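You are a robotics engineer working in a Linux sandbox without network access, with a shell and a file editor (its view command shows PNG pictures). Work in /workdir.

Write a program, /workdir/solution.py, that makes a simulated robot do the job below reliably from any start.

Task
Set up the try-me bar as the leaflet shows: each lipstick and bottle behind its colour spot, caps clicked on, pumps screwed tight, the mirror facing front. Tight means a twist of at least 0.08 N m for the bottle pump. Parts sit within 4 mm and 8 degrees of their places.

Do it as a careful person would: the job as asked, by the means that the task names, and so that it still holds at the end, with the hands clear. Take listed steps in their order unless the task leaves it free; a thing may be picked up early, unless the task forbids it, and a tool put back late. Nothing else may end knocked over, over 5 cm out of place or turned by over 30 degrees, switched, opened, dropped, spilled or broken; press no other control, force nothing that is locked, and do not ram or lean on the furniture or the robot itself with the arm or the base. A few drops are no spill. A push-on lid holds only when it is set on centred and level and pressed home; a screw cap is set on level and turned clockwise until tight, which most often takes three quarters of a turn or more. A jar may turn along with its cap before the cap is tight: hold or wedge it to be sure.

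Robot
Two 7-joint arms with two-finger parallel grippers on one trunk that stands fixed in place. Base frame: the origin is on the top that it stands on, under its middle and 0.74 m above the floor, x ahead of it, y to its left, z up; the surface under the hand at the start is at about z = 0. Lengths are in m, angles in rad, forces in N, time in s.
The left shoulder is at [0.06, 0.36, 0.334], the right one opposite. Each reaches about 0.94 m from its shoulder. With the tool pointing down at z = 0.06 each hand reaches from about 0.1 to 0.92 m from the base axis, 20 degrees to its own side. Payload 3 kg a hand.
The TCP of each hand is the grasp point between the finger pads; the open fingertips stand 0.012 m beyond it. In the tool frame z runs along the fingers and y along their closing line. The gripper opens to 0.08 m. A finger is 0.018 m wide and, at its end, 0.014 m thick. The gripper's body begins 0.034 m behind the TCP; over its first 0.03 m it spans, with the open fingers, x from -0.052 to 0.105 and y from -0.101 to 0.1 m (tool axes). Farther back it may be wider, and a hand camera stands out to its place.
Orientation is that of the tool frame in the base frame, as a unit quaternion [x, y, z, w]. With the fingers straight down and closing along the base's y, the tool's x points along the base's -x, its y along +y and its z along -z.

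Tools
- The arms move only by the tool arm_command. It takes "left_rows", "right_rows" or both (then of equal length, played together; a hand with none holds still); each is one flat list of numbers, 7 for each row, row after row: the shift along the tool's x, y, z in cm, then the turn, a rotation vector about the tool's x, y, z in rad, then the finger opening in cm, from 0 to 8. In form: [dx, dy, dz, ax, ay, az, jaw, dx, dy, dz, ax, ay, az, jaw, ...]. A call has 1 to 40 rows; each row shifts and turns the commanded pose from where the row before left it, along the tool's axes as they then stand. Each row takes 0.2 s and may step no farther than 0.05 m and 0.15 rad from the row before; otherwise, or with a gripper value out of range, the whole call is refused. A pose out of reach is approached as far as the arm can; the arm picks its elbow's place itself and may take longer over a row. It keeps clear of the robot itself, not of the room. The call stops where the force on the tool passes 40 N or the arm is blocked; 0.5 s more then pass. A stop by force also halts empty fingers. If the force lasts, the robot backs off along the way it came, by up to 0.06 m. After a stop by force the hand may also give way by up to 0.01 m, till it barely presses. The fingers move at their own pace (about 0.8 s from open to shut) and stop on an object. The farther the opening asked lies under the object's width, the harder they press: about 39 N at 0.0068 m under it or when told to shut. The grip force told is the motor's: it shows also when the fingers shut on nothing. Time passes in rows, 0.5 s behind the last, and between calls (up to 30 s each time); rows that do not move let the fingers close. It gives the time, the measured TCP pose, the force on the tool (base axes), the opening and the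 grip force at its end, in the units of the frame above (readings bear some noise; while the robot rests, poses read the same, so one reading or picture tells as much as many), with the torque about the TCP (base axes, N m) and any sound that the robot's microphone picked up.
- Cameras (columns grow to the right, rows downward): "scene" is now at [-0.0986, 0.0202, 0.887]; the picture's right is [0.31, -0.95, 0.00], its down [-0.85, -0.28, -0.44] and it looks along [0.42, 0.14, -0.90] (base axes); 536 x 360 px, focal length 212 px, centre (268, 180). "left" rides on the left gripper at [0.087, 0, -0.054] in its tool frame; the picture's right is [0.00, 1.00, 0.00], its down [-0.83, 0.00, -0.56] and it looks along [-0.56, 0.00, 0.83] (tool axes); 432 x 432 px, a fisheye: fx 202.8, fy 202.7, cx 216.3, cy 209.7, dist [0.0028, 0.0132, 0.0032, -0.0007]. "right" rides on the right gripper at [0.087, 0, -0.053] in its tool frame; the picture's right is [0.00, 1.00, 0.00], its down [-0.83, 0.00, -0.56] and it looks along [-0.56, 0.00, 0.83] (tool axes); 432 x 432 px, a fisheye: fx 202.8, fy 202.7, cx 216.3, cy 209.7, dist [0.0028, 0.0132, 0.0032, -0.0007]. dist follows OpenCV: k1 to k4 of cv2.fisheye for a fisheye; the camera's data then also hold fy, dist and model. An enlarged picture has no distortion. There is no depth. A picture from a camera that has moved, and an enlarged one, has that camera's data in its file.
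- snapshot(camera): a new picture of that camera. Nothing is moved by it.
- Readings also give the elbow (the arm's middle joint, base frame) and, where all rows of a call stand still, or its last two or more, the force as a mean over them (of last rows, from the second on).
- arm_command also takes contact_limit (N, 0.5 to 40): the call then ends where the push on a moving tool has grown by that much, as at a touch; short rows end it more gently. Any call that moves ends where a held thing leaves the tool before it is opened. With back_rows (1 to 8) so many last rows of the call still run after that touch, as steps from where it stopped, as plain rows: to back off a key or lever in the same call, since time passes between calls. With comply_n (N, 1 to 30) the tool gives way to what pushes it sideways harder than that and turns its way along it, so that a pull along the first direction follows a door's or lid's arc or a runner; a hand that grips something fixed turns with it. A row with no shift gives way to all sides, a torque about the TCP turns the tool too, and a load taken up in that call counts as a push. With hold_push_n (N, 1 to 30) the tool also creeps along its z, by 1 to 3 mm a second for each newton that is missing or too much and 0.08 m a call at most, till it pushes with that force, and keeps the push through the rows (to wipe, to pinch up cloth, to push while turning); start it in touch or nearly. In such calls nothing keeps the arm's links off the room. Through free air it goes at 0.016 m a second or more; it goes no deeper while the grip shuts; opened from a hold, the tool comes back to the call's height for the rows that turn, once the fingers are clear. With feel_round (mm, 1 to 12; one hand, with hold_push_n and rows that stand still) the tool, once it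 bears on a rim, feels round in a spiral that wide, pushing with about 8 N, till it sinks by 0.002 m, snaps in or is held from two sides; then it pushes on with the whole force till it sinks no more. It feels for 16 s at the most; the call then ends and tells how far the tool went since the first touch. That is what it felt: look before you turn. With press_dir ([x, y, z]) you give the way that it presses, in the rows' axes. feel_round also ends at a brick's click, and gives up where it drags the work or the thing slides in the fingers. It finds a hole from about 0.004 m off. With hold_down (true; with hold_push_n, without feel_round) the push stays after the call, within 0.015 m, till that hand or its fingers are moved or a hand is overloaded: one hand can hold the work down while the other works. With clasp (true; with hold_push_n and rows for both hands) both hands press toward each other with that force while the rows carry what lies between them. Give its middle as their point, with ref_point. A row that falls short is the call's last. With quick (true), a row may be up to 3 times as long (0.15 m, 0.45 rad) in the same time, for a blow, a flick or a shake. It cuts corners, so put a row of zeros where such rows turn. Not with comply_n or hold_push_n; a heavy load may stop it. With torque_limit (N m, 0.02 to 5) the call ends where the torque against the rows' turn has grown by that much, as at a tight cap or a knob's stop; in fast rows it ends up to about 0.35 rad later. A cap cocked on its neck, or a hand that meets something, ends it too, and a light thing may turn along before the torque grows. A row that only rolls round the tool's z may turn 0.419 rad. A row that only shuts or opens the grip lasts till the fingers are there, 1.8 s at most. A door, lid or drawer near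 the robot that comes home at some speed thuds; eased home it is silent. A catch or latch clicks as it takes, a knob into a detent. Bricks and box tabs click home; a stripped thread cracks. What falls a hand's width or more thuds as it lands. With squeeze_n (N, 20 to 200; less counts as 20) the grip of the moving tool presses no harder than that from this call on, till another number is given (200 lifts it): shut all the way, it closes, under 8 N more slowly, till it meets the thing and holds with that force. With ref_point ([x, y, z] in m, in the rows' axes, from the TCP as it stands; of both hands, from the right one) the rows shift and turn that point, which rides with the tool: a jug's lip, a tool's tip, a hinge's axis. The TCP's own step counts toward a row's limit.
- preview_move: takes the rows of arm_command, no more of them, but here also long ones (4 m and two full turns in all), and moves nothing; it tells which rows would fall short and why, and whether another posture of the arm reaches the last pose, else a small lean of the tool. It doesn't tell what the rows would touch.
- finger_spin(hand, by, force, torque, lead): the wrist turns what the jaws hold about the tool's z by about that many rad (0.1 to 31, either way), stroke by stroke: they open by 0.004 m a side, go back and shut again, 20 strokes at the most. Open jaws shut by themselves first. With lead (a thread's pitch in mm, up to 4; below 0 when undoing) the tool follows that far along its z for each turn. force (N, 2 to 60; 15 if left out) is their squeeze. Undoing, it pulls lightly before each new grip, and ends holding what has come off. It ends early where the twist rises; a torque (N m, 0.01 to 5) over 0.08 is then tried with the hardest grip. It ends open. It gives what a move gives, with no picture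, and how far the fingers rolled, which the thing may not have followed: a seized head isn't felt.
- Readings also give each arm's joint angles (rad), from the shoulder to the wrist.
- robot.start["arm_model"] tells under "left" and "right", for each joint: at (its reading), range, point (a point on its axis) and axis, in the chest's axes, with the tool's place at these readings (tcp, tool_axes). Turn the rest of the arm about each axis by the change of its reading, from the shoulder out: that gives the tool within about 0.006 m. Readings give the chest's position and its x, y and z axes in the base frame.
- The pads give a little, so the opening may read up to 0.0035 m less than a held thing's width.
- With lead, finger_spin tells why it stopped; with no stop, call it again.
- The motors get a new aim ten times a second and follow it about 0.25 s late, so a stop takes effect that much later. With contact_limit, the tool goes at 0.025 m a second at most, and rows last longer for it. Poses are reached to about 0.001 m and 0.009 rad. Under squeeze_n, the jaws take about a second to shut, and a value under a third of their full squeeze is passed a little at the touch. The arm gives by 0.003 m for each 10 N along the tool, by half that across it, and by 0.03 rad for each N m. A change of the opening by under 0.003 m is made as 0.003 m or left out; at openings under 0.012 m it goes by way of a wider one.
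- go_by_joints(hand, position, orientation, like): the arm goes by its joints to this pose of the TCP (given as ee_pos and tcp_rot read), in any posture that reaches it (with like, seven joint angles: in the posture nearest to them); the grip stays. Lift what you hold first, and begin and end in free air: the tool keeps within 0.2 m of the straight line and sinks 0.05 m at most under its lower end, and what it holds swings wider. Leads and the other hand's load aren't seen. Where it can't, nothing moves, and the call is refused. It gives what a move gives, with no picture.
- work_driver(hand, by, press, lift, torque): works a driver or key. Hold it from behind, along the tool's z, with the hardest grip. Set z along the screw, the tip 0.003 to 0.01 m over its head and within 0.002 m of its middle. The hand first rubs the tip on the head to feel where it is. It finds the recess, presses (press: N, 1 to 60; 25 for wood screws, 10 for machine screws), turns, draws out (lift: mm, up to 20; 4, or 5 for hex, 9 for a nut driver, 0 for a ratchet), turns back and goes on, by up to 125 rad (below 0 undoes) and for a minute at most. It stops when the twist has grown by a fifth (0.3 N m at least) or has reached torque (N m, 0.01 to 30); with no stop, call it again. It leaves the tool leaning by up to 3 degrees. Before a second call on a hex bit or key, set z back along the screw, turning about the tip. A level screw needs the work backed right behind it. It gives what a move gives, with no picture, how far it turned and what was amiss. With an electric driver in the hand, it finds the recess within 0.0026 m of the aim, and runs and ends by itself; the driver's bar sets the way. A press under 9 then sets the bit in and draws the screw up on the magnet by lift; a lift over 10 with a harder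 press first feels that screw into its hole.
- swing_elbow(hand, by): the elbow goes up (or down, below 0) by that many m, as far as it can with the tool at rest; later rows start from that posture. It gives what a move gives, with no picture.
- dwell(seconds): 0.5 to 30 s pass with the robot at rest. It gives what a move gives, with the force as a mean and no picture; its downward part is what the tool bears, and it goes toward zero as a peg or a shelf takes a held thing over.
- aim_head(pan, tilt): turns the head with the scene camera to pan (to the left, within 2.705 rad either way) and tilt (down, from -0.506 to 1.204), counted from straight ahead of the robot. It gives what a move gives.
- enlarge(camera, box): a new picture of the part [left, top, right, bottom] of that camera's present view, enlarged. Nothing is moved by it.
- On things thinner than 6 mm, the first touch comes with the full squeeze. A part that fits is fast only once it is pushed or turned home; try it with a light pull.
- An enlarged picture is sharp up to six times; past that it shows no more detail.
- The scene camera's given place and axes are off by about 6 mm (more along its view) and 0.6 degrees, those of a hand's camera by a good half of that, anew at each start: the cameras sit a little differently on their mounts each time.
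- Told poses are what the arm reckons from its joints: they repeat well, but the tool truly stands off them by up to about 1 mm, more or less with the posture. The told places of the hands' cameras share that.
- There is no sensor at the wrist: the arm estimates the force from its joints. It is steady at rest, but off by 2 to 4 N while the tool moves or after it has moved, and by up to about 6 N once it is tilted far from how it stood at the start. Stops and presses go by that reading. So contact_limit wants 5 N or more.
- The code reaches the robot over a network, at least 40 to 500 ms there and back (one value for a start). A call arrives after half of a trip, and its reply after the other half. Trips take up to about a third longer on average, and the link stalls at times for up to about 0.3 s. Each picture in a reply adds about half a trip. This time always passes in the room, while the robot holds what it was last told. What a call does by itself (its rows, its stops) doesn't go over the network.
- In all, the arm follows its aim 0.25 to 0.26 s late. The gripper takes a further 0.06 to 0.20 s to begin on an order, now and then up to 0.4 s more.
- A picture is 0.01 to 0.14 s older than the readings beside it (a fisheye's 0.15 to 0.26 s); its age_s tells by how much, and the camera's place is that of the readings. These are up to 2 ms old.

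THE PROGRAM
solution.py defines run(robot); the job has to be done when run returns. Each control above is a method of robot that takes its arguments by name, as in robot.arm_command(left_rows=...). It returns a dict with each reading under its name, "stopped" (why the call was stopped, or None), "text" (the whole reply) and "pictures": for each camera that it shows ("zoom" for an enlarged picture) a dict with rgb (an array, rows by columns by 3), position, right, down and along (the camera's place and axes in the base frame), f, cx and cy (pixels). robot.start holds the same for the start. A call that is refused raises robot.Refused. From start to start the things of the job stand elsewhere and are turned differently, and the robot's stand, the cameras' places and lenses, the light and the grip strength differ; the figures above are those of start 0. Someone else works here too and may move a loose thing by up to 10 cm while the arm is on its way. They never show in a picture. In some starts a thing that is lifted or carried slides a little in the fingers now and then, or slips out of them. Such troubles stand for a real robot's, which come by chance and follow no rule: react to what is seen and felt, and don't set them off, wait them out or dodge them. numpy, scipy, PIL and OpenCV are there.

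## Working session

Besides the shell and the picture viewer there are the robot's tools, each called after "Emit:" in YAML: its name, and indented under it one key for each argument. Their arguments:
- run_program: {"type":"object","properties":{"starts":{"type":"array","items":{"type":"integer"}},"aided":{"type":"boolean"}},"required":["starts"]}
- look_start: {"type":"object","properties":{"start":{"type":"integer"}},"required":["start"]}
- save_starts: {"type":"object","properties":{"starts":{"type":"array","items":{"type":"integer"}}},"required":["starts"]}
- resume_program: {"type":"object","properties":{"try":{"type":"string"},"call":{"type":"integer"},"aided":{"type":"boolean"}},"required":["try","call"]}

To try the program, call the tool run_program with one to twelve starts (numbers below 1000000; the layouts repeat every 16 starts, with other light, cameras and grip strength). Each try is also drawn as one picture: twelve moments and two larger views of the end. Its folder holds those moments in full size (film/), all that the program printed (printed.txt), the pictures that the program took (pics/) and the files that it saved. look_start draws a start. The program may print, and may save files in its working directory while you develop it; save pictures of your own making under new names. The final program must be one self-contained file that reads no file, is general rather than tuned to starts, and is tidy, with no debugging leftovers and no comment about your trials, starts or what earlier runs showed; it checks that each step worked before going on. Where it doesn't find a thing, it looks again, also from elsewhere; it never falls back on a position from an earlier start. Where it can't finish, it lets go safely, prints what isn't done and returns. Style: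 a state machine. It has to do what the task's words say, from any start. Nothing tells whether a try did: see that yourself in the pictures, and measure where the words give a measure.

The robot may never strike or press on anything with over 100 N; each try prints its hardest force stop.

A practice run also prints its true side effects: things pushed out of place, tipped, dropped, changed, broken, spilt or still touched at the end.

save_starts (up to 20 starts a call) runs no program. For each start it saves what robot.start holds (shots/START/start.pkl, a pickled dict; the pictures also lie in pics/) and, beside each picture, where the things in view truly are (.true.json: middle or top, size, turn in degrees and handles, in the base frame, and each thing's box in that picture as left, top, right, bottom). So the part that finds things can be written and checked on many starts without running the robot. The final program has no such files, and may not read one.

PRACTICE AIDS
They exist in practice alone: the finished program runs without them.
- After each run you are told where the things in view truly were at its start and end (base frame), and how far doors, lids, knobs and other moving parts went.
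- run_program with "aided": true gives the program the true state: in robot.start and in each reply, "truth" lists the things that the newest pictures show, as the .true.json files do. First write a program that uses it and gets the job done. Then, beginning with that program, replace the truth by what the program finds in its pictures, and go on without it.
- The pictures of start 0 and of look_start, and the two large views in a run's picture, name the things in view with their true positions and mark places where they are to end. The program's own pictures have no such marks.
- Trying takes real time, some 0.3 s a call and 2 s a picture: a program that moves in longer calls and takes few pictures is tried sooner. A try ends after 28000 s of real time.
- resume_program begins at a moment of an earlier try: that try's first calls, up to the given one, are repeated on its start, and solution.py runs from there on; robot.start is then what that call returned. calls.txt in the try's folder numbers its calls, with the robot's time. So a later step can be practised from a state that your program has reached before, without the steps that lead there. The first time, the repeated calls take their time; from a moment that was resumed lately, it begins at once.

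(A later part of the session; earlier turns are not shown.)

```bash
cd /workdir; cat src/p3*.py src/p4*.py
```

```text
# ---------------------------------------------------------------- the robot

DOWN = pose(turn=(0, np.pi, 0))
CAMERA_MOUNT = pose((0.087, 0, -0.0535), (0, -0.595, 0)) @ upright(yaw=np.pi / 2)
WIDE_OPEN = 0.08
ROW_LIMIT = 40
WRIST_BEHIND, WRIST_ASIDE, WRIST_NEAREST, WRIST_FARTHEST, WRIST_TWIST = 0.207, 0.088, 0.306, 0.76, 2.65
UNDER_WRIST = np.array([(x, y, 0.8 * max(np.hypot(x, y) - 0.08, 0) - 0.06) for x, y, _ in spread_over(0.18, 0.03)])
PLAIN_POSE, PLAIN_JOINTS = upright(0.48, 0, 0.45) @ DOWN, (-0.25, 0.0, 2.05, 0.0, 1.35, 0.0)
STAND = Shape([Round(106, 0, 50), Block(150, 56, 40, 125)]), np.eye(4)


class Setback(Exception):
    """A step did not go as planned; the job takes stock and tries again."""


@functools.lru_cache
def hand_shape(opening):
    """The gripper, open by so many mm, with its camera and the wrist, in the tool's frame."""
    fingers = [Block(width, outer - inner, low, high, y=side * (opening + outer + inner) / 2)
               for side in (-1, 1)
               for width, inner, outer, low, high in ((18, 0, 15, -7, 12), (20, 6, 21, -15, -7), (21, 9, 27, -34, -15))]
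    return Shape([*fingers, Block(46, 206, -55, -34)],
                 soft=[Block(64, 206, -110, -55), Block(28, 34, -91, -50, x=-42), Block(40, 32, -90, -60, x=93),
                       Block(18, 32, -60, -52, x=91), Block(50, 14, -105, -72, x=55), Block(50, 180, -165, -110),
                       Round(112, -290, -110)])


def limb(a, b, thickness):
    """The shape and the pose of a link that runs from the point a to the point b."""
    way, cap = unit(b - a), 0.4 * thickness
    return (Shape([Round(thickness, -cap, norm(b - a) / MM + cap)]),
            pose(a, unit(np.cross((0, 0, 1), way)) * np.arccos(way[2])))


def steps_between(A, B, stride, swing=0.0):
    """The poses along the straight way from A to B, which turns by swing about the vertical."""
    turn = turn_of(inverse(A) @ upright(yaw=-swing) @ B)
    n = int(max(norm(B[:3, 3] - A[:3, 3]) / stride, (norm(turn) + abs(swing)) / (4 * stride))) + 1
    start, shift = A[:3, 3], (B - A)[:3, 3]
    return [pose(start + shift * share, (0, 0, swing * share)) @ pose(-start) @ A @ pose(turn=turn * share)
            for share in np.arange(1, n + 1) / n]


def drawn_up(T, by):
    """The tool's pose T, lifted by this height along the faces of its pads."""
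    up = np.array([0, 0, 1]) - T[2, 1] * T[:3, 1]
    return pose(by * up / up[2]) @ T


class Camera:
    """One of the robot's cameras. mend corrects its told pose; white is the table's colour in it."""

    def __init__(self, robot, name):
        self.robot, self.name = robot, name
        self.whole = robot.snapshot(camera=name)["pictures"][name]
        self.mend, self.white = np.eye(4), np.full(3, 180.0)

    def enlarge(self, *groups):
        """One view from an enlarged picture of each group of pixels."""
        size, pictures = np.array(self.whole["rgb"].shape[1::-1]), []
        for pixels in groups:
            low = np.clip(pixels.min(0), 0, size - 24)
            box = [float(v) for v in (*low, *np.clip(pixels.max(0), low + 24, size))]
            pictures.append(self.robot.enlarge(camera=self.name, box=box)["pictures"]["zoom"])
        return View(stitched(pictures) if len(pictures) > 1 else pictures[0], self.mend, self.white)


class Rig:
    """The robot with its newest readings, what it has heard, its two arms and its scene camera.

    wall is the pose of the wall ahead, which counts as out of reach till it has been seen.
    """

    def __init__(self, robot):
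        self.robot, self.heard, self.wall = robot, "", upright(2.0)
        self.readings = robot.aim_head(pan=0.1, tilt=1.08)
        self.camera = Camera(robot, "scene")
        self.arms = [Arm(self, "left"), Arm(self, "right")]

    def act(self, control, **arguments):
        self.readings = getattr(self.robot, control)(**arguments)
        self.heard += self.readings["text"].partition("heard:")[2].partition("\n")[0]
        return self.readings

    def look(self, *groups):
        """A view of these groups of points from the scene camera, which knows what the robot hides."""
        whole = View(self.camera.whole, self.camera.mend, self.camera.white)
        view = self.camera.enlarge(*(whole.project(points) for points in groups))
        return view.behind([STAND, *(part for arm in self.arms for part in arm.body())])


class Arm:
    """One arm with its gripper and camera; aim is the pose and jaw the opening that it was last told.

    doubts lists the poses that it had trouble with, each with the cost of trying it again.
    """

    def __init__(self, rig, side):
        self.rig, self.side = rig, side
        self.sign = 1 if side == "left" else -1
        self.shoulder = np.array([0.06, 0.36 * self.sign, 0.334])
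        self.column = limb(self.shoulder * (1, 1, 0), self.shoulder, 190)
        self.camera = Camera(rig.robot, side)
        self.aim, self.jaw, self.doubts = self.tool, WIDE_OPEN, []

    def reading(self, name):
        return np.array(self.rig.readings[f"{self.side}_{name}"])

    @property
    def tool(self):
        return pose(self.reading("ee_pos"), Rotation.from_quat(self.reading("tcp_rot")).as_rotvec())

    @property
    def opening(self):
        return float(self.reading("opening"))

    @property
    def holding(self):
        return self.jaw == 0 and self.opening > 2 * MM

    def body(self):
        elbow, wrist = self.reading("elbow"), apply(self.tool, (0, 0, -WRIST_BEHIND))
        return [self.column, limb(self.shoulder, elbow, 220), limb(elbow, wrist, 220),
                (hand_shape(round(self.opening / MM)), self.tool)]

    def posture(self, T):
        """The wrist's distance and bearing from the shoulder, and its twist from the middle of its range."""
        x, y = (T[..., k, 3] - WRIST_BEHIND * T[..., k, 2] - self.shoulder[k] for k in (0, 1))
        bearing, heading = np.arctan2(y, x), np.arctan2(-T[..., 0, 1], T[..., 1, 1])
        return np.hypot(x, y), bearing, wrapped(heading - bearing + self.sign * np.pi / 4)

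    def wall_room(self, T):
        """The room to spare between the wall and the wrist, which needs more of it as the hand leans."""
        return self.rig.wall[0, 3] - T[..., 0, 3] + WRIST_BEHIND * T[..., 0, 2] - 0.07 - 0.1 * norm(T[..., :2, 2])

    def underside(self, T):
        """The low points of the wrist and the forearm, which hang the lower the more the fingers point outward."""
        bearing, along = self.posture(T)[1], T[:3, 2]
        out = np.array([np.cos(bearing), np.sin(bearing), 0])
        sag = 0.1 * norm(along[:2]) * np.clip(0.35 + along @ out / 0.3, -0.5, 1)
        back = unit((out @ along) * along - out) * (1, 1, 0)
        points = apply(T, (0, 0, -WRIST_BEHIND)) + WRIST_ASIDE * back - (0, 0, sag) + UNDER_WRIST
        return points[points[:, 2] < 0.15]

    def within_reach(self, T):
        """The pose T, moved away from the shoulder or the wall if it is too near to them."""
        distance, bearing, _ = self.posture(T)
        T = upright(*max(WRIST_NEAREST + MM - distance, 0) * np.array([np.cos(bearing), np.sin(bearing)])) @ T
        hand_room = self.rig.wall[0, 3] - apply(T, hand_shape(0).skin(20 * MM))[:, 0].max() - 15 * MM
        return upright(min(self.wall_room(T) - MM, hand_room, 0)) @ T

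    def route(self, start, goal, level, stride):
        """The poses on the way up to the level, across round the shoulder, and down to the goal."""
        A, B = (raised(T, max(level - T[2, 3], 0)) for T in (start, goal))
        across = steps_between(A, B, stride, sum(self.posture(B)[1:]) - sum(self.posture(A)[1:]))
        path = [start, A, A, *map(self.within_reach, across[:-1]), B, B, goal, goal]
        return [T for pair in zip(path, path[1:]) for T in steps_between(*pair, 1.05 * stride)]

    def rows(self, poses):
        rows = []
        for A, B in zip([self.aim, *poses], poses):
            step = inverse(A) @ B
            rows += [*step[:3, 3] * 100, *turn_of(step), self.jaw * 100]
        return {f"{self.side}_rows": [float(v) for v in rows]}

    def reaches(self, poses):
        """Whether the arm could follow these poses."""
        return "every row is in reach" in self.rig.robot.preview_move(**self.rows(poses[:ROW_LIMIT]))["text"]

    def play(self, poses, **options):
        """Plays one row for each pose. Returns the reply; the aim follows where the arm stopped short."""
        held = self.holding
        reply = self.rig.act("arm_command", **self.rows(poses), **options)
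        miss = inverse(poses[-1]) @ self.tool
        short = norm(miss[:3, 3]) > 2.5 * MM or norm(turn_of(miss)) > 0.025
        self.aim = self.tool if short or reply["stopped"] else poses[-1]
        if held and (not self.holding or "left the tool" in str(reply["stopped"])):
            raise Setback(f"the {self.side} hand has lost what it held")
        return reply

    def follow(self, poses):
        """Moves through free air."""
        for first in range(0, len(poses), ROW_LIMIT):
            stretch = poses[first:first + ROW_LIMIT]
            stopped = self.play(stretch)["stopped"]
            miss = inverse(stretch[-1]) @ self.tool
            if stopped or norm(miss[:3, 3]) > 12 * MM or norm(turn_of(miss)) > 0.05:
                raise Setback(f"the {self.side} arm did not get there ({stopped or 'out of reach'})")

    def move(self, goal):
        self.follow([*steps_between(self.aim, goal, 0.025), goal])

    def swing(self, bearing):
        """Lifts the hand high and swings it round the shoulder to this bearing, in the arm's plain posture."""
        now = self.posture(self.aim)[1]
        bearings = np.linspace(now, bearing, int(abs(bearing - now) / 1.4) + 2)
        poses = [upright(*self.shoulder[:2], 0, b) @ PLAIN_POSE for b in bearings]
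        if norm((self.aim - poses[0])[:3, 3]) > 20 * MM:
            try:
                self.follow(self.route(self.aim, poses[0], 0.33, 0.035))
            except Setback:
                if self.tool[2, 3] < 0.3:
                    raise
        for b, T in zip(bearings[1:], poses[1:]):
            joints = [float(-self.sign * b), *PLAIN_JOINTS]
            if np.abs(self.reading("joint angles") - joints).max() > 0.2:
                self.rig.act("go_by_joints", hand=self.side, position=T[:3, 3].tolist(), like=joints,
                             orientation=Rotation.from_matrix(T[:3, :3]).as_quat().tolist())
                self.aim = self.tool

    def park(self):
        self.swing(1.6 * self.sign)

    def settle(self, goal, point=(0, 0, 0)):
        """Moves to the goal, then nudges the tool till this point of it is where the goal puts it."""
        self.move(goal)
        for _ in range(4):
            miss = inverse(self.tool) @ goal
            if norm((apply(miss, point) - point) * (1, 1, 0.5)) < 0.4 * MM and norm(turn_of(miss)) < 0.01:
                break
            self.play([self.aim @ pose(0.8 * miss[:3, 3], 0.8 * turn_of(miss))])
        self.aim = goal

    def feel_down(self, depth, force):
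        """Goes down by depth or till the push has grown by force."""
        goal = (raised if self.holding else drawn_up)(self.aim, -depth)
        self.play(steps_between(self.aim, goal, max(2 * MM, depth / 35)), contact_limit=force)

    def sink_to(self, level, beyond=0.0):
        """Goes gently down to the level, and beyond, unless it bears on something. Returns how far it is short."""
        for force in (6, 9):
            if self.tool[2, 3] > level + 2 * MM:
                self.feel_down(self.aim[2, 3] - level + beyond, force)
        return self.tool[2, 3] - level

    def grip(self, opening, squeeze=200):
        self.jaw = min(opening, WIDE_OPEN)
        self.rig.act("arm_command", **self.rows([self.aim] * 2), squeeze_n=squeeze)

    def look(self, points):
        """A view of these points from the hand's camera, which knows what the robot hides."""
        lens, q = self.camera.whole, apply(inverse(self.tool @ CAMERA_MOUNT @ self.camera.mend), points)
        angle = np.minimum(np.arctan2(norm(q[:, :2]), q[:, 2]), 0.9)
        bent = angle * np.polyval([*lens["dist"][::-1], 1], angle ** 2)
        view = self.camera.enlarge(unit(q[:, :2]) * bent[:, None] * lens["f"] + (lens["cx"], lens["cy"]))
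        return view.behind([STAND, self.column, (Shape(hand_shape(round(self.opening / MM)).drawn), self.tool)])


# ---------------------------------------------------------------- the things of the job

@dataclass(eq=False)
class Paint:
    """A colour: its hue and the hue's spread in degrees, and the range of its depth."""
    hue: float
    spread: float
    palest: float
    deepest: float

    def matches(self, view, points):
        hue, depth = view.colours(points)
        beyond = depth - depth.clip(self.palest, self.deepest)
        return np.exp(-(wrapped(hue - self.hue, 360) / self.spread) ** 4 - (beyond / 0.04) ** 2)


class Speckle:
    """The look of a bundle of swabs: light, colourless and full of fine detail."""

    @staticmethod
    def matches(view, points):
        around = view.project(points)[..., None, :] + spread_over(4, 4)[:, :2]
        light = (sample(view.rgb, around) / view.white).mean((-2, -1)) > 0.35
        return (sample(view.detail, around).min(-1) / 0.04 - 0.7).clip(0, 1) * light * (view.colours(points)[1] < 0.1)


class Shade:
    """The look of clear plastic: colourless, and a little darker than the table all round it."""

    @staticmethod
    def matches(view, points):
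        ring = circle(0, 0, 0, 26 * MM, 12 * MM)[0]
        inside, around = (sample(view.tone, view.project(points[..., None, :] + r)).mean(-1) for r in (ring / 5, ring))
        darker = np.percentile(around, 40, -1) - inside.mean(-1)
        return (darker / 0.05).clip(0, 1) * (darker < 0.45) * (view.colours(points)[1] < 0.16)


@dataclass(eq=False)
class Kind:
    """A sort of thing. stance is its pose over its place on the table; standing so, it shows its paint between
    the heights painted (mm). However it lies, it shows the paint badge at the points badged.

    The fingers hold it by its width, with squeeze (N) at most: from above at one of the heights grips (mm),
    from the side at one of the heights waists.
    """
    name: str
    shape: Shape
    stance: np.ndarray = None
    paint: Paint = None
    painted: tuple = ()
    badge: Paint = None
    badged: np.ndarray = None
    width: float = 0.0
    grips: tuple = ()
    waists: tuple = ()
    squeeze: float = 200


def on_axis(*heights):
    return np.outer(heights, (0, 0, MM))


BAR_TOP = 32
GOLD = Paint(77, 9, 0.5, 1.4)
LIPSTICK_COLUMNS, BOTTLE_COLUMNS = (-99, -33, 33, 99), (-112, -46)
SPOTS = ([Round(21.5, BAR_TOP, BAR_TOP, x, -56) for x in LIPSTICK_COLUMNS]
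         + [Round(18.6, BAR_TOP, BAR_TOP, x, 8) for x in BOTTLE_COLUMNS])
SPOT_PLACES = np.array([spot.middle for spot in SPOTS])
LIPSTICK_SHAPE = Shape([Block(19.1, 19.1, 0, 35.8), Round(15, 35.8, 50.6)], soft=[Round(12.5, 50.6, 71)],
                       period=np.pi / 2)
BOTTLE_SHAPE = Shape([Block(36, 36, 0, 61.6), Round(18, 61.6, 72.7)], [Round(11.7, 72.7, 72.7)],
                     period=np.pi / 2, step=2 * MM)
PUMP_SHAPE = Shape([Round(24.7, 0, 19.5), Round(15.4, 26.3, 39), Round(4, -48, 0)], soft=[Round(9, 19.5, 26.3)],
                   period=0)
MIRROR_GLASS = Block(61.8, 0, 27.7, 120.7, y=-3)
MIRROR_SIDES = np.array([(x, 0, z) for x in (-33.5, 33.5) for z in (2, 42, 82, 122.5)]) * MM
MIRROR_FACE = np.array([(x, 0, z) for x in range(-20, 21, 10) for z in (8, 14, 20, 40, 55, 70, 85, 105, 111, 117)]) * MM

BAR = Kind("bar", Shape([], [*SPOTS, Block(290, 144, BAR_TOP, BAR_TOP)], [Block(290, 144, 0, BAR_TOP)], step=3 * MM))
LEAFLET = Kind("leaflet", Shape([], [Block(420, 297, 0, 0, y=148.5)], [Block(420, 297, -40, 0, y=148.5)], step=8 * MM),
               pose((0, 0, 4 * MM), (60 * DEG, 0, 0)))
HOLDER = Kind("pump holder", Shape([Block(110, 50, 0, 56)], period=np.pi, step=4 * MM), upright())
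REST = Kind("mirror rest", Shape([Block(96, 50, 0, 22)], period=np.pi, step=4 * MM), upright())
BOTTLES = [Kind(f"{name} bottle", BOTTLE_SHAPE, upright(), paint, (48, 62), replace(paint, palest=0.83 * paint.palest),
                np.concatenate([on_axis(66, 68, 70, 71), corners_of((-15, -15, 3), (15, 15, 59)) * MM]),
                width=36 * MM, grips=(54, 60, 64), waists=(46, 28))
           for name, paint in (("buff", Paint(62, 8, 0.3, 0.48)), ("pecan", Paint(62, 7, 0.56, 0.8)))]
LIPSTICKS = [Kind(f"{name} lipstick", LIPSTICK_SHAPE, upright(), paint, (8, 66), paint, on_axis(18, 5, 31, 55, 64),
                  width=19.5 * MM, grips=(41,), waists=(31, 14))
             for name, paint in (("ruby", Paint(26, 12, 0.55, 1.7)), ("coral", Paint(51, 9, 0.62, 1.4)),
                                 ("petal", Paint(5, 15, 0.3, 0.52)), ("plum", Paint(-32, 22, 0.17, 0.8)))]
PUMP = Kind("pump", PUMP_SHAPE, upright(z=56 * MM), GOLD, (3, 17), GOLD, on_axis(10, 4, 16),
            width=25 * MM, grips=(14.5, 17.5, 21), waists=(12,))
MIRROR = Kind("mirror", Shape([Block(69.6, 6, 0, 124.6)], [MIRROR_GLASS], period=np.pi, step=4 * MM, slotted=True),
              pose((0, 0, 4 * MM), (-3 * DEG, 0, 0)), Paint(7, 16, 0.13, 0.33), (122, 125), Paint(5, 22, 0.11, 0.42),
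              np.concatenate([on_axis(12, 122.5), MIRROR_SIDES]), width=6 * MM, grips=(110, 116), waists=(98, 66, 34))
POT = Kind("swab pot", Shape([Round(36.2, 1, 57.6)], [Round(33, 57.6, 57.6)], [Round(30, 57.6, 78)], 0),
           upright(), Speckle, (64, 76), Speckle, on_axis(69),
           width=36 * MM, grips=(51, 58), waists=(48, 28), squeeze=25)
CAP = Kind("cap", Shape([Round(21, 0, 40.8)], [Round(21, 5.5, 5.5)], period=0),
           upright(), Shade, (8, 36), Paint(75, 9, 0.3, 1.4),
           np.concatenate([on_axis(3), circle(0, 0, 3 * MM, 9.5 * MM, 10 * MM)[0]]),
           width=20.5 * MM, grips=(32, 40), waists=(32, 16), squeeze=25)
CAPPED_SHAPE = Shape([Block(19.1, 19.1, 0, 35.8), Round(21, 36, 76.8)], [Round(21, 41.5, 41.5)], period=np.pi / 2)
CAPPED = {kind: replace(kind, name=f"capped {kind.name}", shape=CAPPED_SHAPE, painted=(8, 33),
                        badged=on_axis(18, 5, 31), width=CAP.width, grips=(68, 76), waists=(31, 56, 14),
                        squeeze=CAP.squeeze)
          for kind in LIPSTICKS}
WALL = Shape([], [Block(0, 200, 0, 0, y=y) for y in range(-400, 500, 200)], [Block(20, 1500, 500, 500, x=10)],
             step=8 * MM)
MIRROR_FOOT, MIRROR_CORNERS = (Shape([], [Block(0, 4, z, z, x) for z in levels for x in (-34.8, 34.8)],
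                                     MIRROR.shape.solids, step=0.3 * MM) for levels in ([0], [0, 124.6]))
MIRROR_IN_REST = Shape([Block(69, 6, 18, 125), Block(96, 50, -4, 18)], step=4 * MM)
PUMP_SEATS = (-32 * MM, 32 * MM)
```

```bash
cd /workdir; cat src/p5*.py
```

```text
# ---------------------------------------------------------------- finding things

CELL = 5 * MM
TABLE_TOP = np.dstack(np.meshgrid(np.arange(0.06, 0.72, CELL), np.arange(-0.58, 0.62, CELL), 0.0))
ROOM = TABLE_TOP[:, :, None] + np.outer(np.arange(12, 130, 15), (0, 0, MM))
NEARBY = np.array(list(itertools.product(np.arange(-4, 5) * 2.5 * MM, repeat=3)))
ALIKE_AGAIN, ALIKE, ALIKE_FALLEN, ALIKE_PERHAPS, ALIKE_STILL = 0.52, 0.42, 0.36, 0.28, 0.12


def peaks(response, apart, floor, most):
    """The rows and the columns of the highest local maxima."""
    rows, columns = np.nonzero((response >= cv2.dilate(response, disc(apart))) & (response > floor))
    order = np.argsort(-response[rows, columns])[:most]
    return rows[order], columns[order]


def find_bar(view):
    """The bar's pose, from its pattern of bright spots on black, or None."""
    cell, low, high = 2 * MM, TABLE_TOP[0, 0], TABLE_TOP[-1, -1]
    grid = np.dstack(np.meshgrid(np.arange(low[0], high[0], cell), np.arange(low[1], high[1], cell), BAR_TOP * MM))
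    plan = sample(view.tone, view.project(grid)).max(-1)
    spotty = (cv2.erode(plan, disc(3)) - cv2.dilate(plan, disc(8) - np.pad(disc(7), 1))).clip(0)
    near_spot = np.minimum(cv2.dilate(spotty, disc(2)), 0.3)
    best, most = None, 1.3
    for a, b in itertools.permutations(grid[peaks(blurred(spotty, 1.5), 5, 0.02, 40)][:, :2], 2):
        if abs(norm(b - a) - norm(SPOT_PLACES[3] - SPOT_PLACES[0])) < 10 * MM:
            T = upright(*(a + b) / 2, yaw=np.arctan2(*(b - a)[::-1])) @ upright(y=-SPOT_PLACES[0, 1])
            score = sample(near_spot, (apply(T, SPOT_PLACES) - low)[:, :2] / cell).sum()
            if score > most:
                best, most = T, score
    return None if best is None else fit_resting([view], BAR.shape, best, 4 * MM)


def find_leaflet(view):
    guesses = [upright(0.5, 0, 0, yaw * DEG) @ LEAFLET.stance for yaw in range(-114, -65, 2)]
    T = search_edges([view], LEAFLET.shape, guesses, spread_over(0.3, 6 * MM, (0.6, 0, 0)), 3 * MM)
    return fit_edges([view], LEAFLET.shape, T, reaches=(6, 4, 2))


def find_wall(view, leaflet):
    """The pose of the wall, from its foot line; if that does not show, it may be right behind the leaflet."""
    nearest, view = upright(LEAFLET.shape.around(leaflet, 0)[:, 0].max()), view.behind([(LEAFLET.shape, leaflet)])
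    T = search_edges([view], WALL, [nearest], np.outer(np.arange(-5, 100), (2 * MM, 0, 0)), 2 * MM)
    T = fit_edges([view], WALL, T, (1, 0, 0, 0, 0, 1), (4, 3))
    return T @ upright(-6 * MM) if outline_share([view], WALL, T) > 0.5 else nearest


def spots_seen(view, bar, reach):
    """The bar's spots that the view shows clearly: the place of each on the bar, and its pixel."""
    bar = fit_resting([view], BAR.shape, bar, 2 * reach)
    for spot in (Shape([spot], period=0) for spot in SPOTS):
        T = fit_resting([view], spot, bar, reach)
        if outline_share([view], spot, T) > 0.55:
            yield spot.middle, view.project(apply(T, spot.middle))


def calibrate(camera, views, bar, doubt):
    """Mends the camera, and its views, from the bar's spots. Returns the bar's pose, which may be off by doubt."""
    def bar_at(x):
        return bar @ upright(x[6], x[7], 0, x[8])

    def misses(x):
        for view in views:
            view.camera = view.told @ pose(x[:3], x[3:6])
        off = [(view.project(apply(bar_at(x), spot)) - pixel) * view.pixel(apply(bar, spot)) / (0.3 * MM)
               for view, spot, pixel in sights]
        return np.concatenate([x[:3] / (6 * MM), x[3:6] / (0.6 * DEG), x[6:] / doubt, *off])

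    best = np.zeros(9)
    for reach in (15 * MM, 6 * MM, 3 * MM):
        sights = [(view, *sight) for view in views for sight in spots_seen(view, bar_at(best), reach)]
        best = least_squares(misses, best, x_scale=MM, loss="soft_l1", f_scale=reach / MM).x
        met = (norm(misses(best)[9:].reshape(-1, 2)) < 3).sum()
    if met < 3.5 * len(views):
        raise Setback(f"the {camera.name} camera does not show the bar well enough")
    colours = np.concatenate([view.rgb[::4, ::4].reshape(-1, 3) for view in views])
    camera.mend = pose(best[:3], best[3:6])
    camera.white[:] = np.median(colours[colours.sum(1) > np.median(colours.sum(1))], 0)
    return bar_at(best)


def spot_order(views, bar, kinds, spots):
    """The kinds in the order of the spots that have their colours."""
    spots = apply(bar, spots)
    matches = [sum(kind.paint.matches(view, spots) * view.shows(spots) for view in views) for kind in kinds]
    return [kinds[k] for k in linear_sum_assignment(np.log(np.transpose(matches) + 1e-9), maximize=True)[1]]


def painted_places(views, kind):
    """The places on the table over which the views agree that this kind's paint shows."""
    levels, paint, most = np.linspace(*kind.painted, 4) * MM + kind.stance[2, 3], kind.paint, 40
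    found, count = np.zeros((2, *TABLE_TOP.shape[:2]))
    for view, level in itertools.product(views, levels):
        framed = view.frames(TABLE_TOP + (0, 0, level))
        found[framed] += paint.matches(view, TABLE_TOP[framed] + (0, 0, level))
        count += framed
    return TABLE_TOP[peaks(blurred(found / (count + len(levels) / 2), 1), 5, 0.06, most)]


def likeness(views, kind, T):
    """How well the views bear out that a thing of this kind has about the pose T, from 0 to 1."""
    share = np.mean([outline_share([view], kind.shape, fit_edges([view], kind.shape, T, reaches=(2, 1)))
                     for view in views])
    if kind.paint is None:
        return share
    axis = apply(T, np.outer(np.linspace(*kind.painted, 12), (0, 0, MM)))
    faces = [axis + 0.35 * kind.width * unit(np.cross(np.cross(T[:3, 2], view.eye - axis), T[:3, 2])) for view in views]
    return share * np.sqrt(0.1 + 1.8 * np.mean([kind.paint.matches(*pair) for pair in zip(views, faces)]))


def right_way_round(views, T, before, bias=1.0):
    """Of the four poses in which the mirror fills the same room as in the pose T, the one that puts its glass
    where the views show it; in doubt, the one that is turned least from the pose before."""
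    def score(T):
        total = bias * np.sum(T[:3, :3] * before[:3, :3]) / 4
        for view in views:
            behind = unit(view.eye - (T @ middle)[:3, 3]) @ T[:3, 1]
            face = apply(T @ upright(y=np.copysign(MIRROR.width / 2, behind)), MIRROR_FACE)
            pink = (behind > 0) | (MIRROR_GLASS.distance(MIRROR_FACE) > 5 * MM)
            total += behind ** 2 * view.shows(face) * (2 * pink - 1) @ (MIRROR.badge.matches(view, face) - 0.5)
        return total

    middle = pose(MIRROR.shape.middle)
    return max([T, *(T @ middle @ pose(turn=np.pi * axis) @ inverse(middle) for axis in np.eye(3))], key=score)


def fit_held_edge_on(view, T):
    """The pose of the held mirror in a view in which only its corners tell where it is in its plane."""
    T = fit_edges([view], MIRROR.shape, T, (0, 1, 0, 0, 0, 0), (1.5, 1))
    shifts = spread_over(8 * MM, 0.5 * MM, T[:3, 0], T[:3, 2]) - (0, 0, 7.5 * MM)
    cornered = search_edges([view], MIRROR_CORNERS, [T], shifts, 0.5 * MM)
    slid = (T - cornered)[2, 3]
    T = fit_edges([view], MIRROR.shape, raised(cornered, slid * (slid < 2 * MM)), (0, 1, 0, 1, 0, 1), FINE)
    return fit_edges([view], MIRROR_FOOT, T, (1, 0, 0, 0, 0, 0), (2.5, 1))


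@functools.lru_cache
def attitudes(kind):
    """The ways in which a fallen thing may be turned, as poses that put its first badged point at the origin."""
    rolls = np.arange(0, max(kind.shape.period - DEG, DEG), (15 if kind is MIRROR else 30) * DEG)
    leans = np.arange(0, 136 if kind in BOTTLES else 181, 15) * DEG
    return [upright(yaw=yaw) @ pose(turn=(lean, 0, 0)) @ upright(yaw=roll) @ pose(-kind.badged[0])
            for lean, roll in itertools.product(leans, rolls)
            for yaw in np.linspace(0, 2 * np.pi, max(round(28 * np.sin(lean)), 1), endpoint=False)]


def fallen_guesses(views, kind, room, votes, lead):
    """The likeliest poses of a thing whose badge shows near the lead, going by the votes over the room."""
    shape, cell = kind.shape, room[1, 0, 0, 0] - room[0, 0, 0, 0]
    stride = round(norm(shape.high - shape.low) / (25 * cell))
    votes = ndimage.maximum_filter(votes, 3 if stride > 1 else 1)
    near = norm(room - lead) < max(np.ptp(kind.badged, axis=0)) + 25 * MM
    near &= ndimage.maximum_filter(votes, 9) > 0.5 * votes[near].max()
    anchors = room[::stride, ::stride, ::stride][near[::stride, ::stride, ::stride]]
    shares, guesses = [], []
    for T in attitudes(kind):
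        cells = np.int32((apply(T, kind.badged) + anchors[:, None] - room[0, 0, 0]) / cell + 0.5)
        foot = anchors[:, 2] + apply(T, shape.skin(6 * MM))[:, 2].min()
        share = votes[tuple(cells.clip(0, np.array(votes.shape) - 1).T)].mean(0)
        shares.append(share * (foot > -stride * cell) * (foot < 62 * MM))
    least = 0.7 * np.max(shares, initial=0)
    for T, share in zip(attitudes(kind), shares):
        best = [k for k in np.argsort(-share)[:400] if share[k] > least]
        if best:
            scores = edge_scores(views, shape, pose(anchors[best[0]]) @ T, anchors[best] - anchors[best[0]],
                                 max(stride * cell / 2, 1.2 * MM)) * np.sqrt(share[best])
            guesses.append((scores.max(), pose(anchors[best][scores.argmax()]) @ T))
    return [T for _, T in sorted(guesses, key=lambda guess: -guess[0])[:16]]


def settled(shape, T):
    """The pose T, made level if it nearly is, and put down on the table, the rest or the bar if it is near one."""
    steepest = max(np.concatenate([T[:3, :3].T, -T[:3, :3].T]), key=lambda axis: axis[2])
    if steepest[2] > np.cos(4 * DEG):
        middle = pose(apply(T, shape.middle))
        T = middle @ pose(turn=np.cross(steepest, (0, 0, 1))) @ inverse(middle) @ T
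    foot = apply(T, shape.skin(2 * MM))[:, 2].min()
    levels = 0, MIRROR.stance[2, 3] * shape.wobbles(T), REST.shape.high[2], BAR.shape.high[2]
    rise = min((level - foot for level in levels), key=abs)
    return raised(T, rise) if abs(rise) < 5 * MM else T


def fit_fallen(views, kind, T, before):
    """Fits a thing that had the pose before, and may now lie any way. Returns its likeness and its pose."""
    def share(T):
        return np.mean([outline_share([view], shape, T) for view in views])

    shape = kind.shape
    T = search_edges(views, shape, [T], NEARBY, 1.5 * MM)
    for k, reach in enumerate(np.geomspace(norm(shape.high - shape.low) / (16 * MM), 0.6, 8)):
        T = fit_edges(views, shape, T, (1, 1, 1, 1, 1, shape.period > 0), [reach], T @ pose(shape.middle))
        if kind is MIRROR and k % 3 == 1:
            T = right_way_round(views, T, before)
    if shape.period == 0:
        T = T @ upright(yaw=np.arctan2(T[2, 1], T[2, 0]))
    level = fit_edges(views, shape, settled(shape, T), reaches=(4, 2.5, *FINE) if kind is MIRROR else FINE)
    if share(level) > share(T) - 0.05 or np.abs(apply(level - T, shape.corners)[:, 2]).max() < 2.5 * MM:
        T = level
    badge = np.mean([kind.badge.matches(view, apply(T, kind.badged)) for view in views])
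    alike = share(T) * np.sqrt(min(1.5 * badge, 0.7 + 0.4 * badge))
    if lean_of(T) < 4 * DEG:
        alike = max(alike, likeness(views, kind, T) * ALIKE_FALLEN / ALIKE_AGAIN)
    return alike * (apply(T, shape.skin(2 * MM))[:, 2].min() > -4 * MM), T


@dataclass(eq=False)
class Thing:
    """A thing on the table. While it is lost or in a hand, its pose is None and trace is its last pose.

    moves counts how often it was moved aside, misses how often it was sought in vain.
    """
    kind: Kind
    pose: np.ndarray = None
    trace: np.ndarray = None
    moves: int = 0
    misses: int = 0

    def lose(self):
        if self.pose is not None:
            self.pose, self.trace = None, self.pose

    @property
    def fallen(self):
        erect = lean_of(self.pose) < (10 if self.kind.shape.slotted else 7) * DEG
        return not erect or abs(self.pose[2, 3] - self.kind.stance[2, 3]) > 5 * MM


class Table:
    """What is known to be where, and the room that other, unknown things take up."""

    def __init__(self):
        self.things = [Thing(kind) for kind in (BAR, LEAFLET, *BOTTLES[::-1], *LIPSTICKS, HOLDER, PUMP, PUMP,
                                                MIRROR, REST, POT, CAP, CAP, CAP, CAP)]
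        self.bar, self.leaflet = self.things[:2]
        self.cluttered, self.clutter = None, np.zeros((0, 3))

    def known(self, kind):
        return [thing for thing in self.things if thing.kind is kind and thing.pose is not None]

    def lost(self, kind):
        return [thing for thing in self.things if thing.kind is kind and thing.pose is None]

    def screens(self, *but):
        return [(thing.kind.shape, thing.pose) for thing in self.things if thing.pose is not None and thing not in but]

    def fits(self, thing, T):
        """Whether the other things leave room for this thing's middle in the pose T."""
        shape = thing.kind.shape
        core = apply(T, shape.solids[0].middle)
        return all(other.distance(apply(inverse(at), core)) > 0.6 * shape.solids[0].half.min()
                   for other, at in self.screens(thing)) or thing.kind in (MIRROR, REST)

    def showing(self, views, thing, T):
        """The sharpest few views that would show most of the thing in the pose T."""
        shape = thing.kind.shape.solids[0]
        body = apply(T, corners_of(shape.middle - 0.7 * shape.half, shape.middle + 0.9 * shape.half))
        views = [view.behind(self.screens(thing)) for view in views
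                 if view.frames(body).all() and view.pixel(body[0]) < 1.7 * MM]
        views = sorted((view for view in views if view.shows(body).sum() >= 4), key=lambda view: view.pixel(body[0]))
        return views[:3]

    def measure(self, views, thing, T, reach, turns=(0,)):
        """Looks for the thing near the pose T. Returns its likeness (None if hidden) and its pose."""
        views = self.showing(views, thing, T)
        if not views:
            return None, T
        T = fit_resting(views, thing.kind.shape, T, reach, turns)
        seen = right_way_round(views, T, T) if thing.kind is MIRROR else T
        if seen[2, 2] < 0 and thing.trace is not None:
            return 0, T
        if seen[:3, 1] @ T[:3, 1] < 0:
            T = fit_resting(views, MIRROR.shape, upright(*T[:2, 3], 0, yaw_of(T) + np.pi) @ MIRROR.stance, 10 * MM)
        return likeness(views, thing.kind, T), T

    def share_seen(self, views, thing, T):
        """How much of the thing's outline the sharpest few views show near the pose T, the right way round."""
        shape, screens = thing.kind.shape, self.screens(thing)
        views = [view.behind(screens) for view in views if view.frames(apply(T, shape.corners)).mean() > 0.7]
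        views = [view for view in views if len(view.outline(shape, T)[0]) > 25]
        views.sort(key=lambda view: view.pixel(T[:3, 3]))
        if views and thing.kind is MIRROR:
            leaning = fit_resting(views[:3], shape, T, MM)
            if right_way_round(views, leaning, T, bias=2.5) is not leaning:
                return 0
        return np.mean([outline_share([view], shape, fit_resting([view], shape, T, MM)) for view in views[:3]] or 0)

    def strange_room(self, views):
        """For each place and level, the share of the views that show something unknown there."""
        votes = np.zeros((*ROOM.shape[:-1], 2))
        for view in views:
            framed = view.frames(ROOM)
            votes[framed] += sample(view.behind(self.screens()).strange(), view.project(ROOM[framed]))
        return votes[..., 1] / (votes[..., 0] + 0.15)

    def guesses(self, views, thing):
        """Poses near which a lost thing may stand, likeliest first, each with a reach and turns to search."""
        kind, turns = thing.kind, np.arange(0, thing.kind.shape.period + DEG, 8 * DEG)
        if kind.paint is None and thing.trace is not None:
            yield thing.trace, 0.11, turns
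        if kind is PUMP:
            for holder, seat in itertools.product(self.known(HOLDER), PUMP_SEATS):
                yield holder.pose @ upright(seat) @ kind.stance, 5 * MM, turns
        elif kind is HOLDER:
            for place in painted_places(views, PUMP):
                yield pose(place), 44 * MM, turns
        elif kind is MIRROR:
            for place in painted_places(views, kind):
                T = pose(place) @ kind.stance
                near = [view for view in views if view.shows(apply(T, MIRROR_IN_REST.corners)).mean() > 0.6]
                yield fit_resting(near[:4], MIRROR_IN_REST, T, 48 * MM, np.arange(0, 360, 8) * DEG), 5 * MM, [0]
        elif kind is REST:
            for mirror in self.known(MIRROR):
                yield upright(*mirror.pose[:2, 3], 0, yaw_of(mirror.pose)), 5 * MM, [0]
        elif kind is CAP:
            filled = self.strange_room(views)[..., :3].mean(-1)
            for place in TABLE_TOP[peaks(blurred(filled, 1.4) - blurred(filled, 4), 4, 0.1, 40)]:
                yield pose(place), 14 * MM, turns
        else:
            for place in painted_places(views, kind):
                yield pose(place), 14 * MM, turns

    def search(self, views):
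        """Looks all over the views for lost things that stand upright; a doubtful find is only a trace."""
        for kind in dict.fromkeys(thing.kind for thing in self.things[2:] if thing.pose is None):
            lost = self.lost(kind)
            finds = (self.measure(views, lost[0], *guess) for guess in self.guesses(views, lost[0])
                     if self.fits(lost[0], guess[0]))
            finds = list(itertools.islice((find for find in finds if find[0] is not None), 2 + 3 * len(lost)))
            for alike, T in sorted(finds, key=lambda find: -find[0]):
                if lost and alike > ALIKE_PERHAPS and self.fits(lost[0], T):
                    thing = lost.pop()
                    thing.pose = T
                    if alike < (ALIKE if thing.trace is None or kind.badge is None else ALIKE_AGAIN):
                        thing.lose()

    def badge_votes(self, views, kind, points):
        """For each point, how well the views agree that this kind's badge shows there, on no known thing."""
        coloured = [*self.screens(self.bar, *self.known(REST), *self.known(HOLDER)), (Shape(SPOTS), self.bar.pose)]
        found, count = np.zeros((2, *points.shape[:-1]), np.float32)
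        for view in views:
            framed = view.frames(points)
            unexplained = sample(view.behind(coloured).unexplained(), view.project(points[framed]))
            found[framed] += unexplained * kind.badge.matches(view, points[framed])
            count[framed] += unexplained
        return (found - 0.5).clip(0) / (count + 0.5)

    def leads(self, views, thing):
        """The few points where a lost thing is likeliest to be."""
        room = TABLE_TOP[:, :, None] + on_axis(*range(4, 85, 6))
        votes = ndimage.gaussian_filter(self.badge_votes(views, thing.kind, room), 0.7)
        traces = [] if thing.trace is None else [apply(thing.trace, thing.kind.shape.middle)]
        for trace in traces:
            votes /= 1 + (norm((room - trace)[..., :2]) / 0.3) ** 2
        rows, columns = peaks(votes.max(-1), 10, 0.02, 3)
        return [*room[rows, columns, votes[rows, columns].argmax(-1)], *traces]

    def clear_share(self, thing, T):
        """The share of the thing's surface that would lie outside of the other things in the pose T."""
        skin = apply(T, thing.kind.shape.skin(6 * MM))
        clear = [shape.distance(apply(inverse(at), skin)) > -3 * MM for shape, at in self.screens(thing)]
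        return np.all(clear, 0).mean()

    def identify(self, views, thing, lead):
        """The likeness and the pose of a lost thing, whichever way it lies, from close views of the lead."""
        kind, half = thing.kind, norm(thing.kind.shape.high - thing.kind.shape.low)
        cell = max(half / 42, 2 * MM)
        ticks = [np.arange(low, high, cell) for low, high in zip((*lead[:2] - half, 0), (*lead[:2] + half, 0.14))]
        room = np.stack(np.meshgrid(*ticks, indexing="ij"), -1)
        votes, views = self.badge_votes(views, kind, room), [view.behind(self.screens()) for view in views]
        before = np.eye(4) if thing.trace is None else thing.trace
        finds = [fit_fallen(views, kind, T, before) for T in fallen_guesses(views, kind, room, votes, lead)]
        return max(((alike * self.clear_share(thing, T), T) for alike, T in finds),
                   key=lambda find: find[0], default=(0, None))

    def review(self, views, things, least):
        """Loses those of the things that the views should show, but show with less than this likeness."""
        for thing in things:
            showing = self.showing(views, thing, thing.pose)
            if showing and likeness(showing, thing.kind, thing.pose) < least:
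                thing.lose()

    def review_bar(self, views):
        """Finds the bar again if it has moved."""
        poses = itertools.chain([self.bar.pose], map(find_bar, views[::-1]))
        seen = (T for T in poses if T is not None and self.share_seen(views, self.bar, T) > 0.5)
        self.bar.pose = next(seen, self.bar.pose)

    def map_clutter(self, views):
        """Notes the room that bulky unknown things take up, less what has become known since."""
        if self.cluttered is None:
            self.cluttered = np.minimum.accumulate(self.strange_room(views) > 0.6, -1)
        filled = ndimage.binary_opening(self.cluttered, np.ones((4, 4, 1)))
        for shape, T in self.screens():
            filled[filled] = shape.distance(apply(inverse(T), ROOM[filled])) > 25 * MM
        bulky = ndimage.binary_opening(filled, np.ones((7, 7, 1)))
        self.cluttered = ndimage.binary_propagation(bulky, mask=filled)
        self.clutter = ROOM[self.cluttered] + (0, 0, 15 * MM)
```

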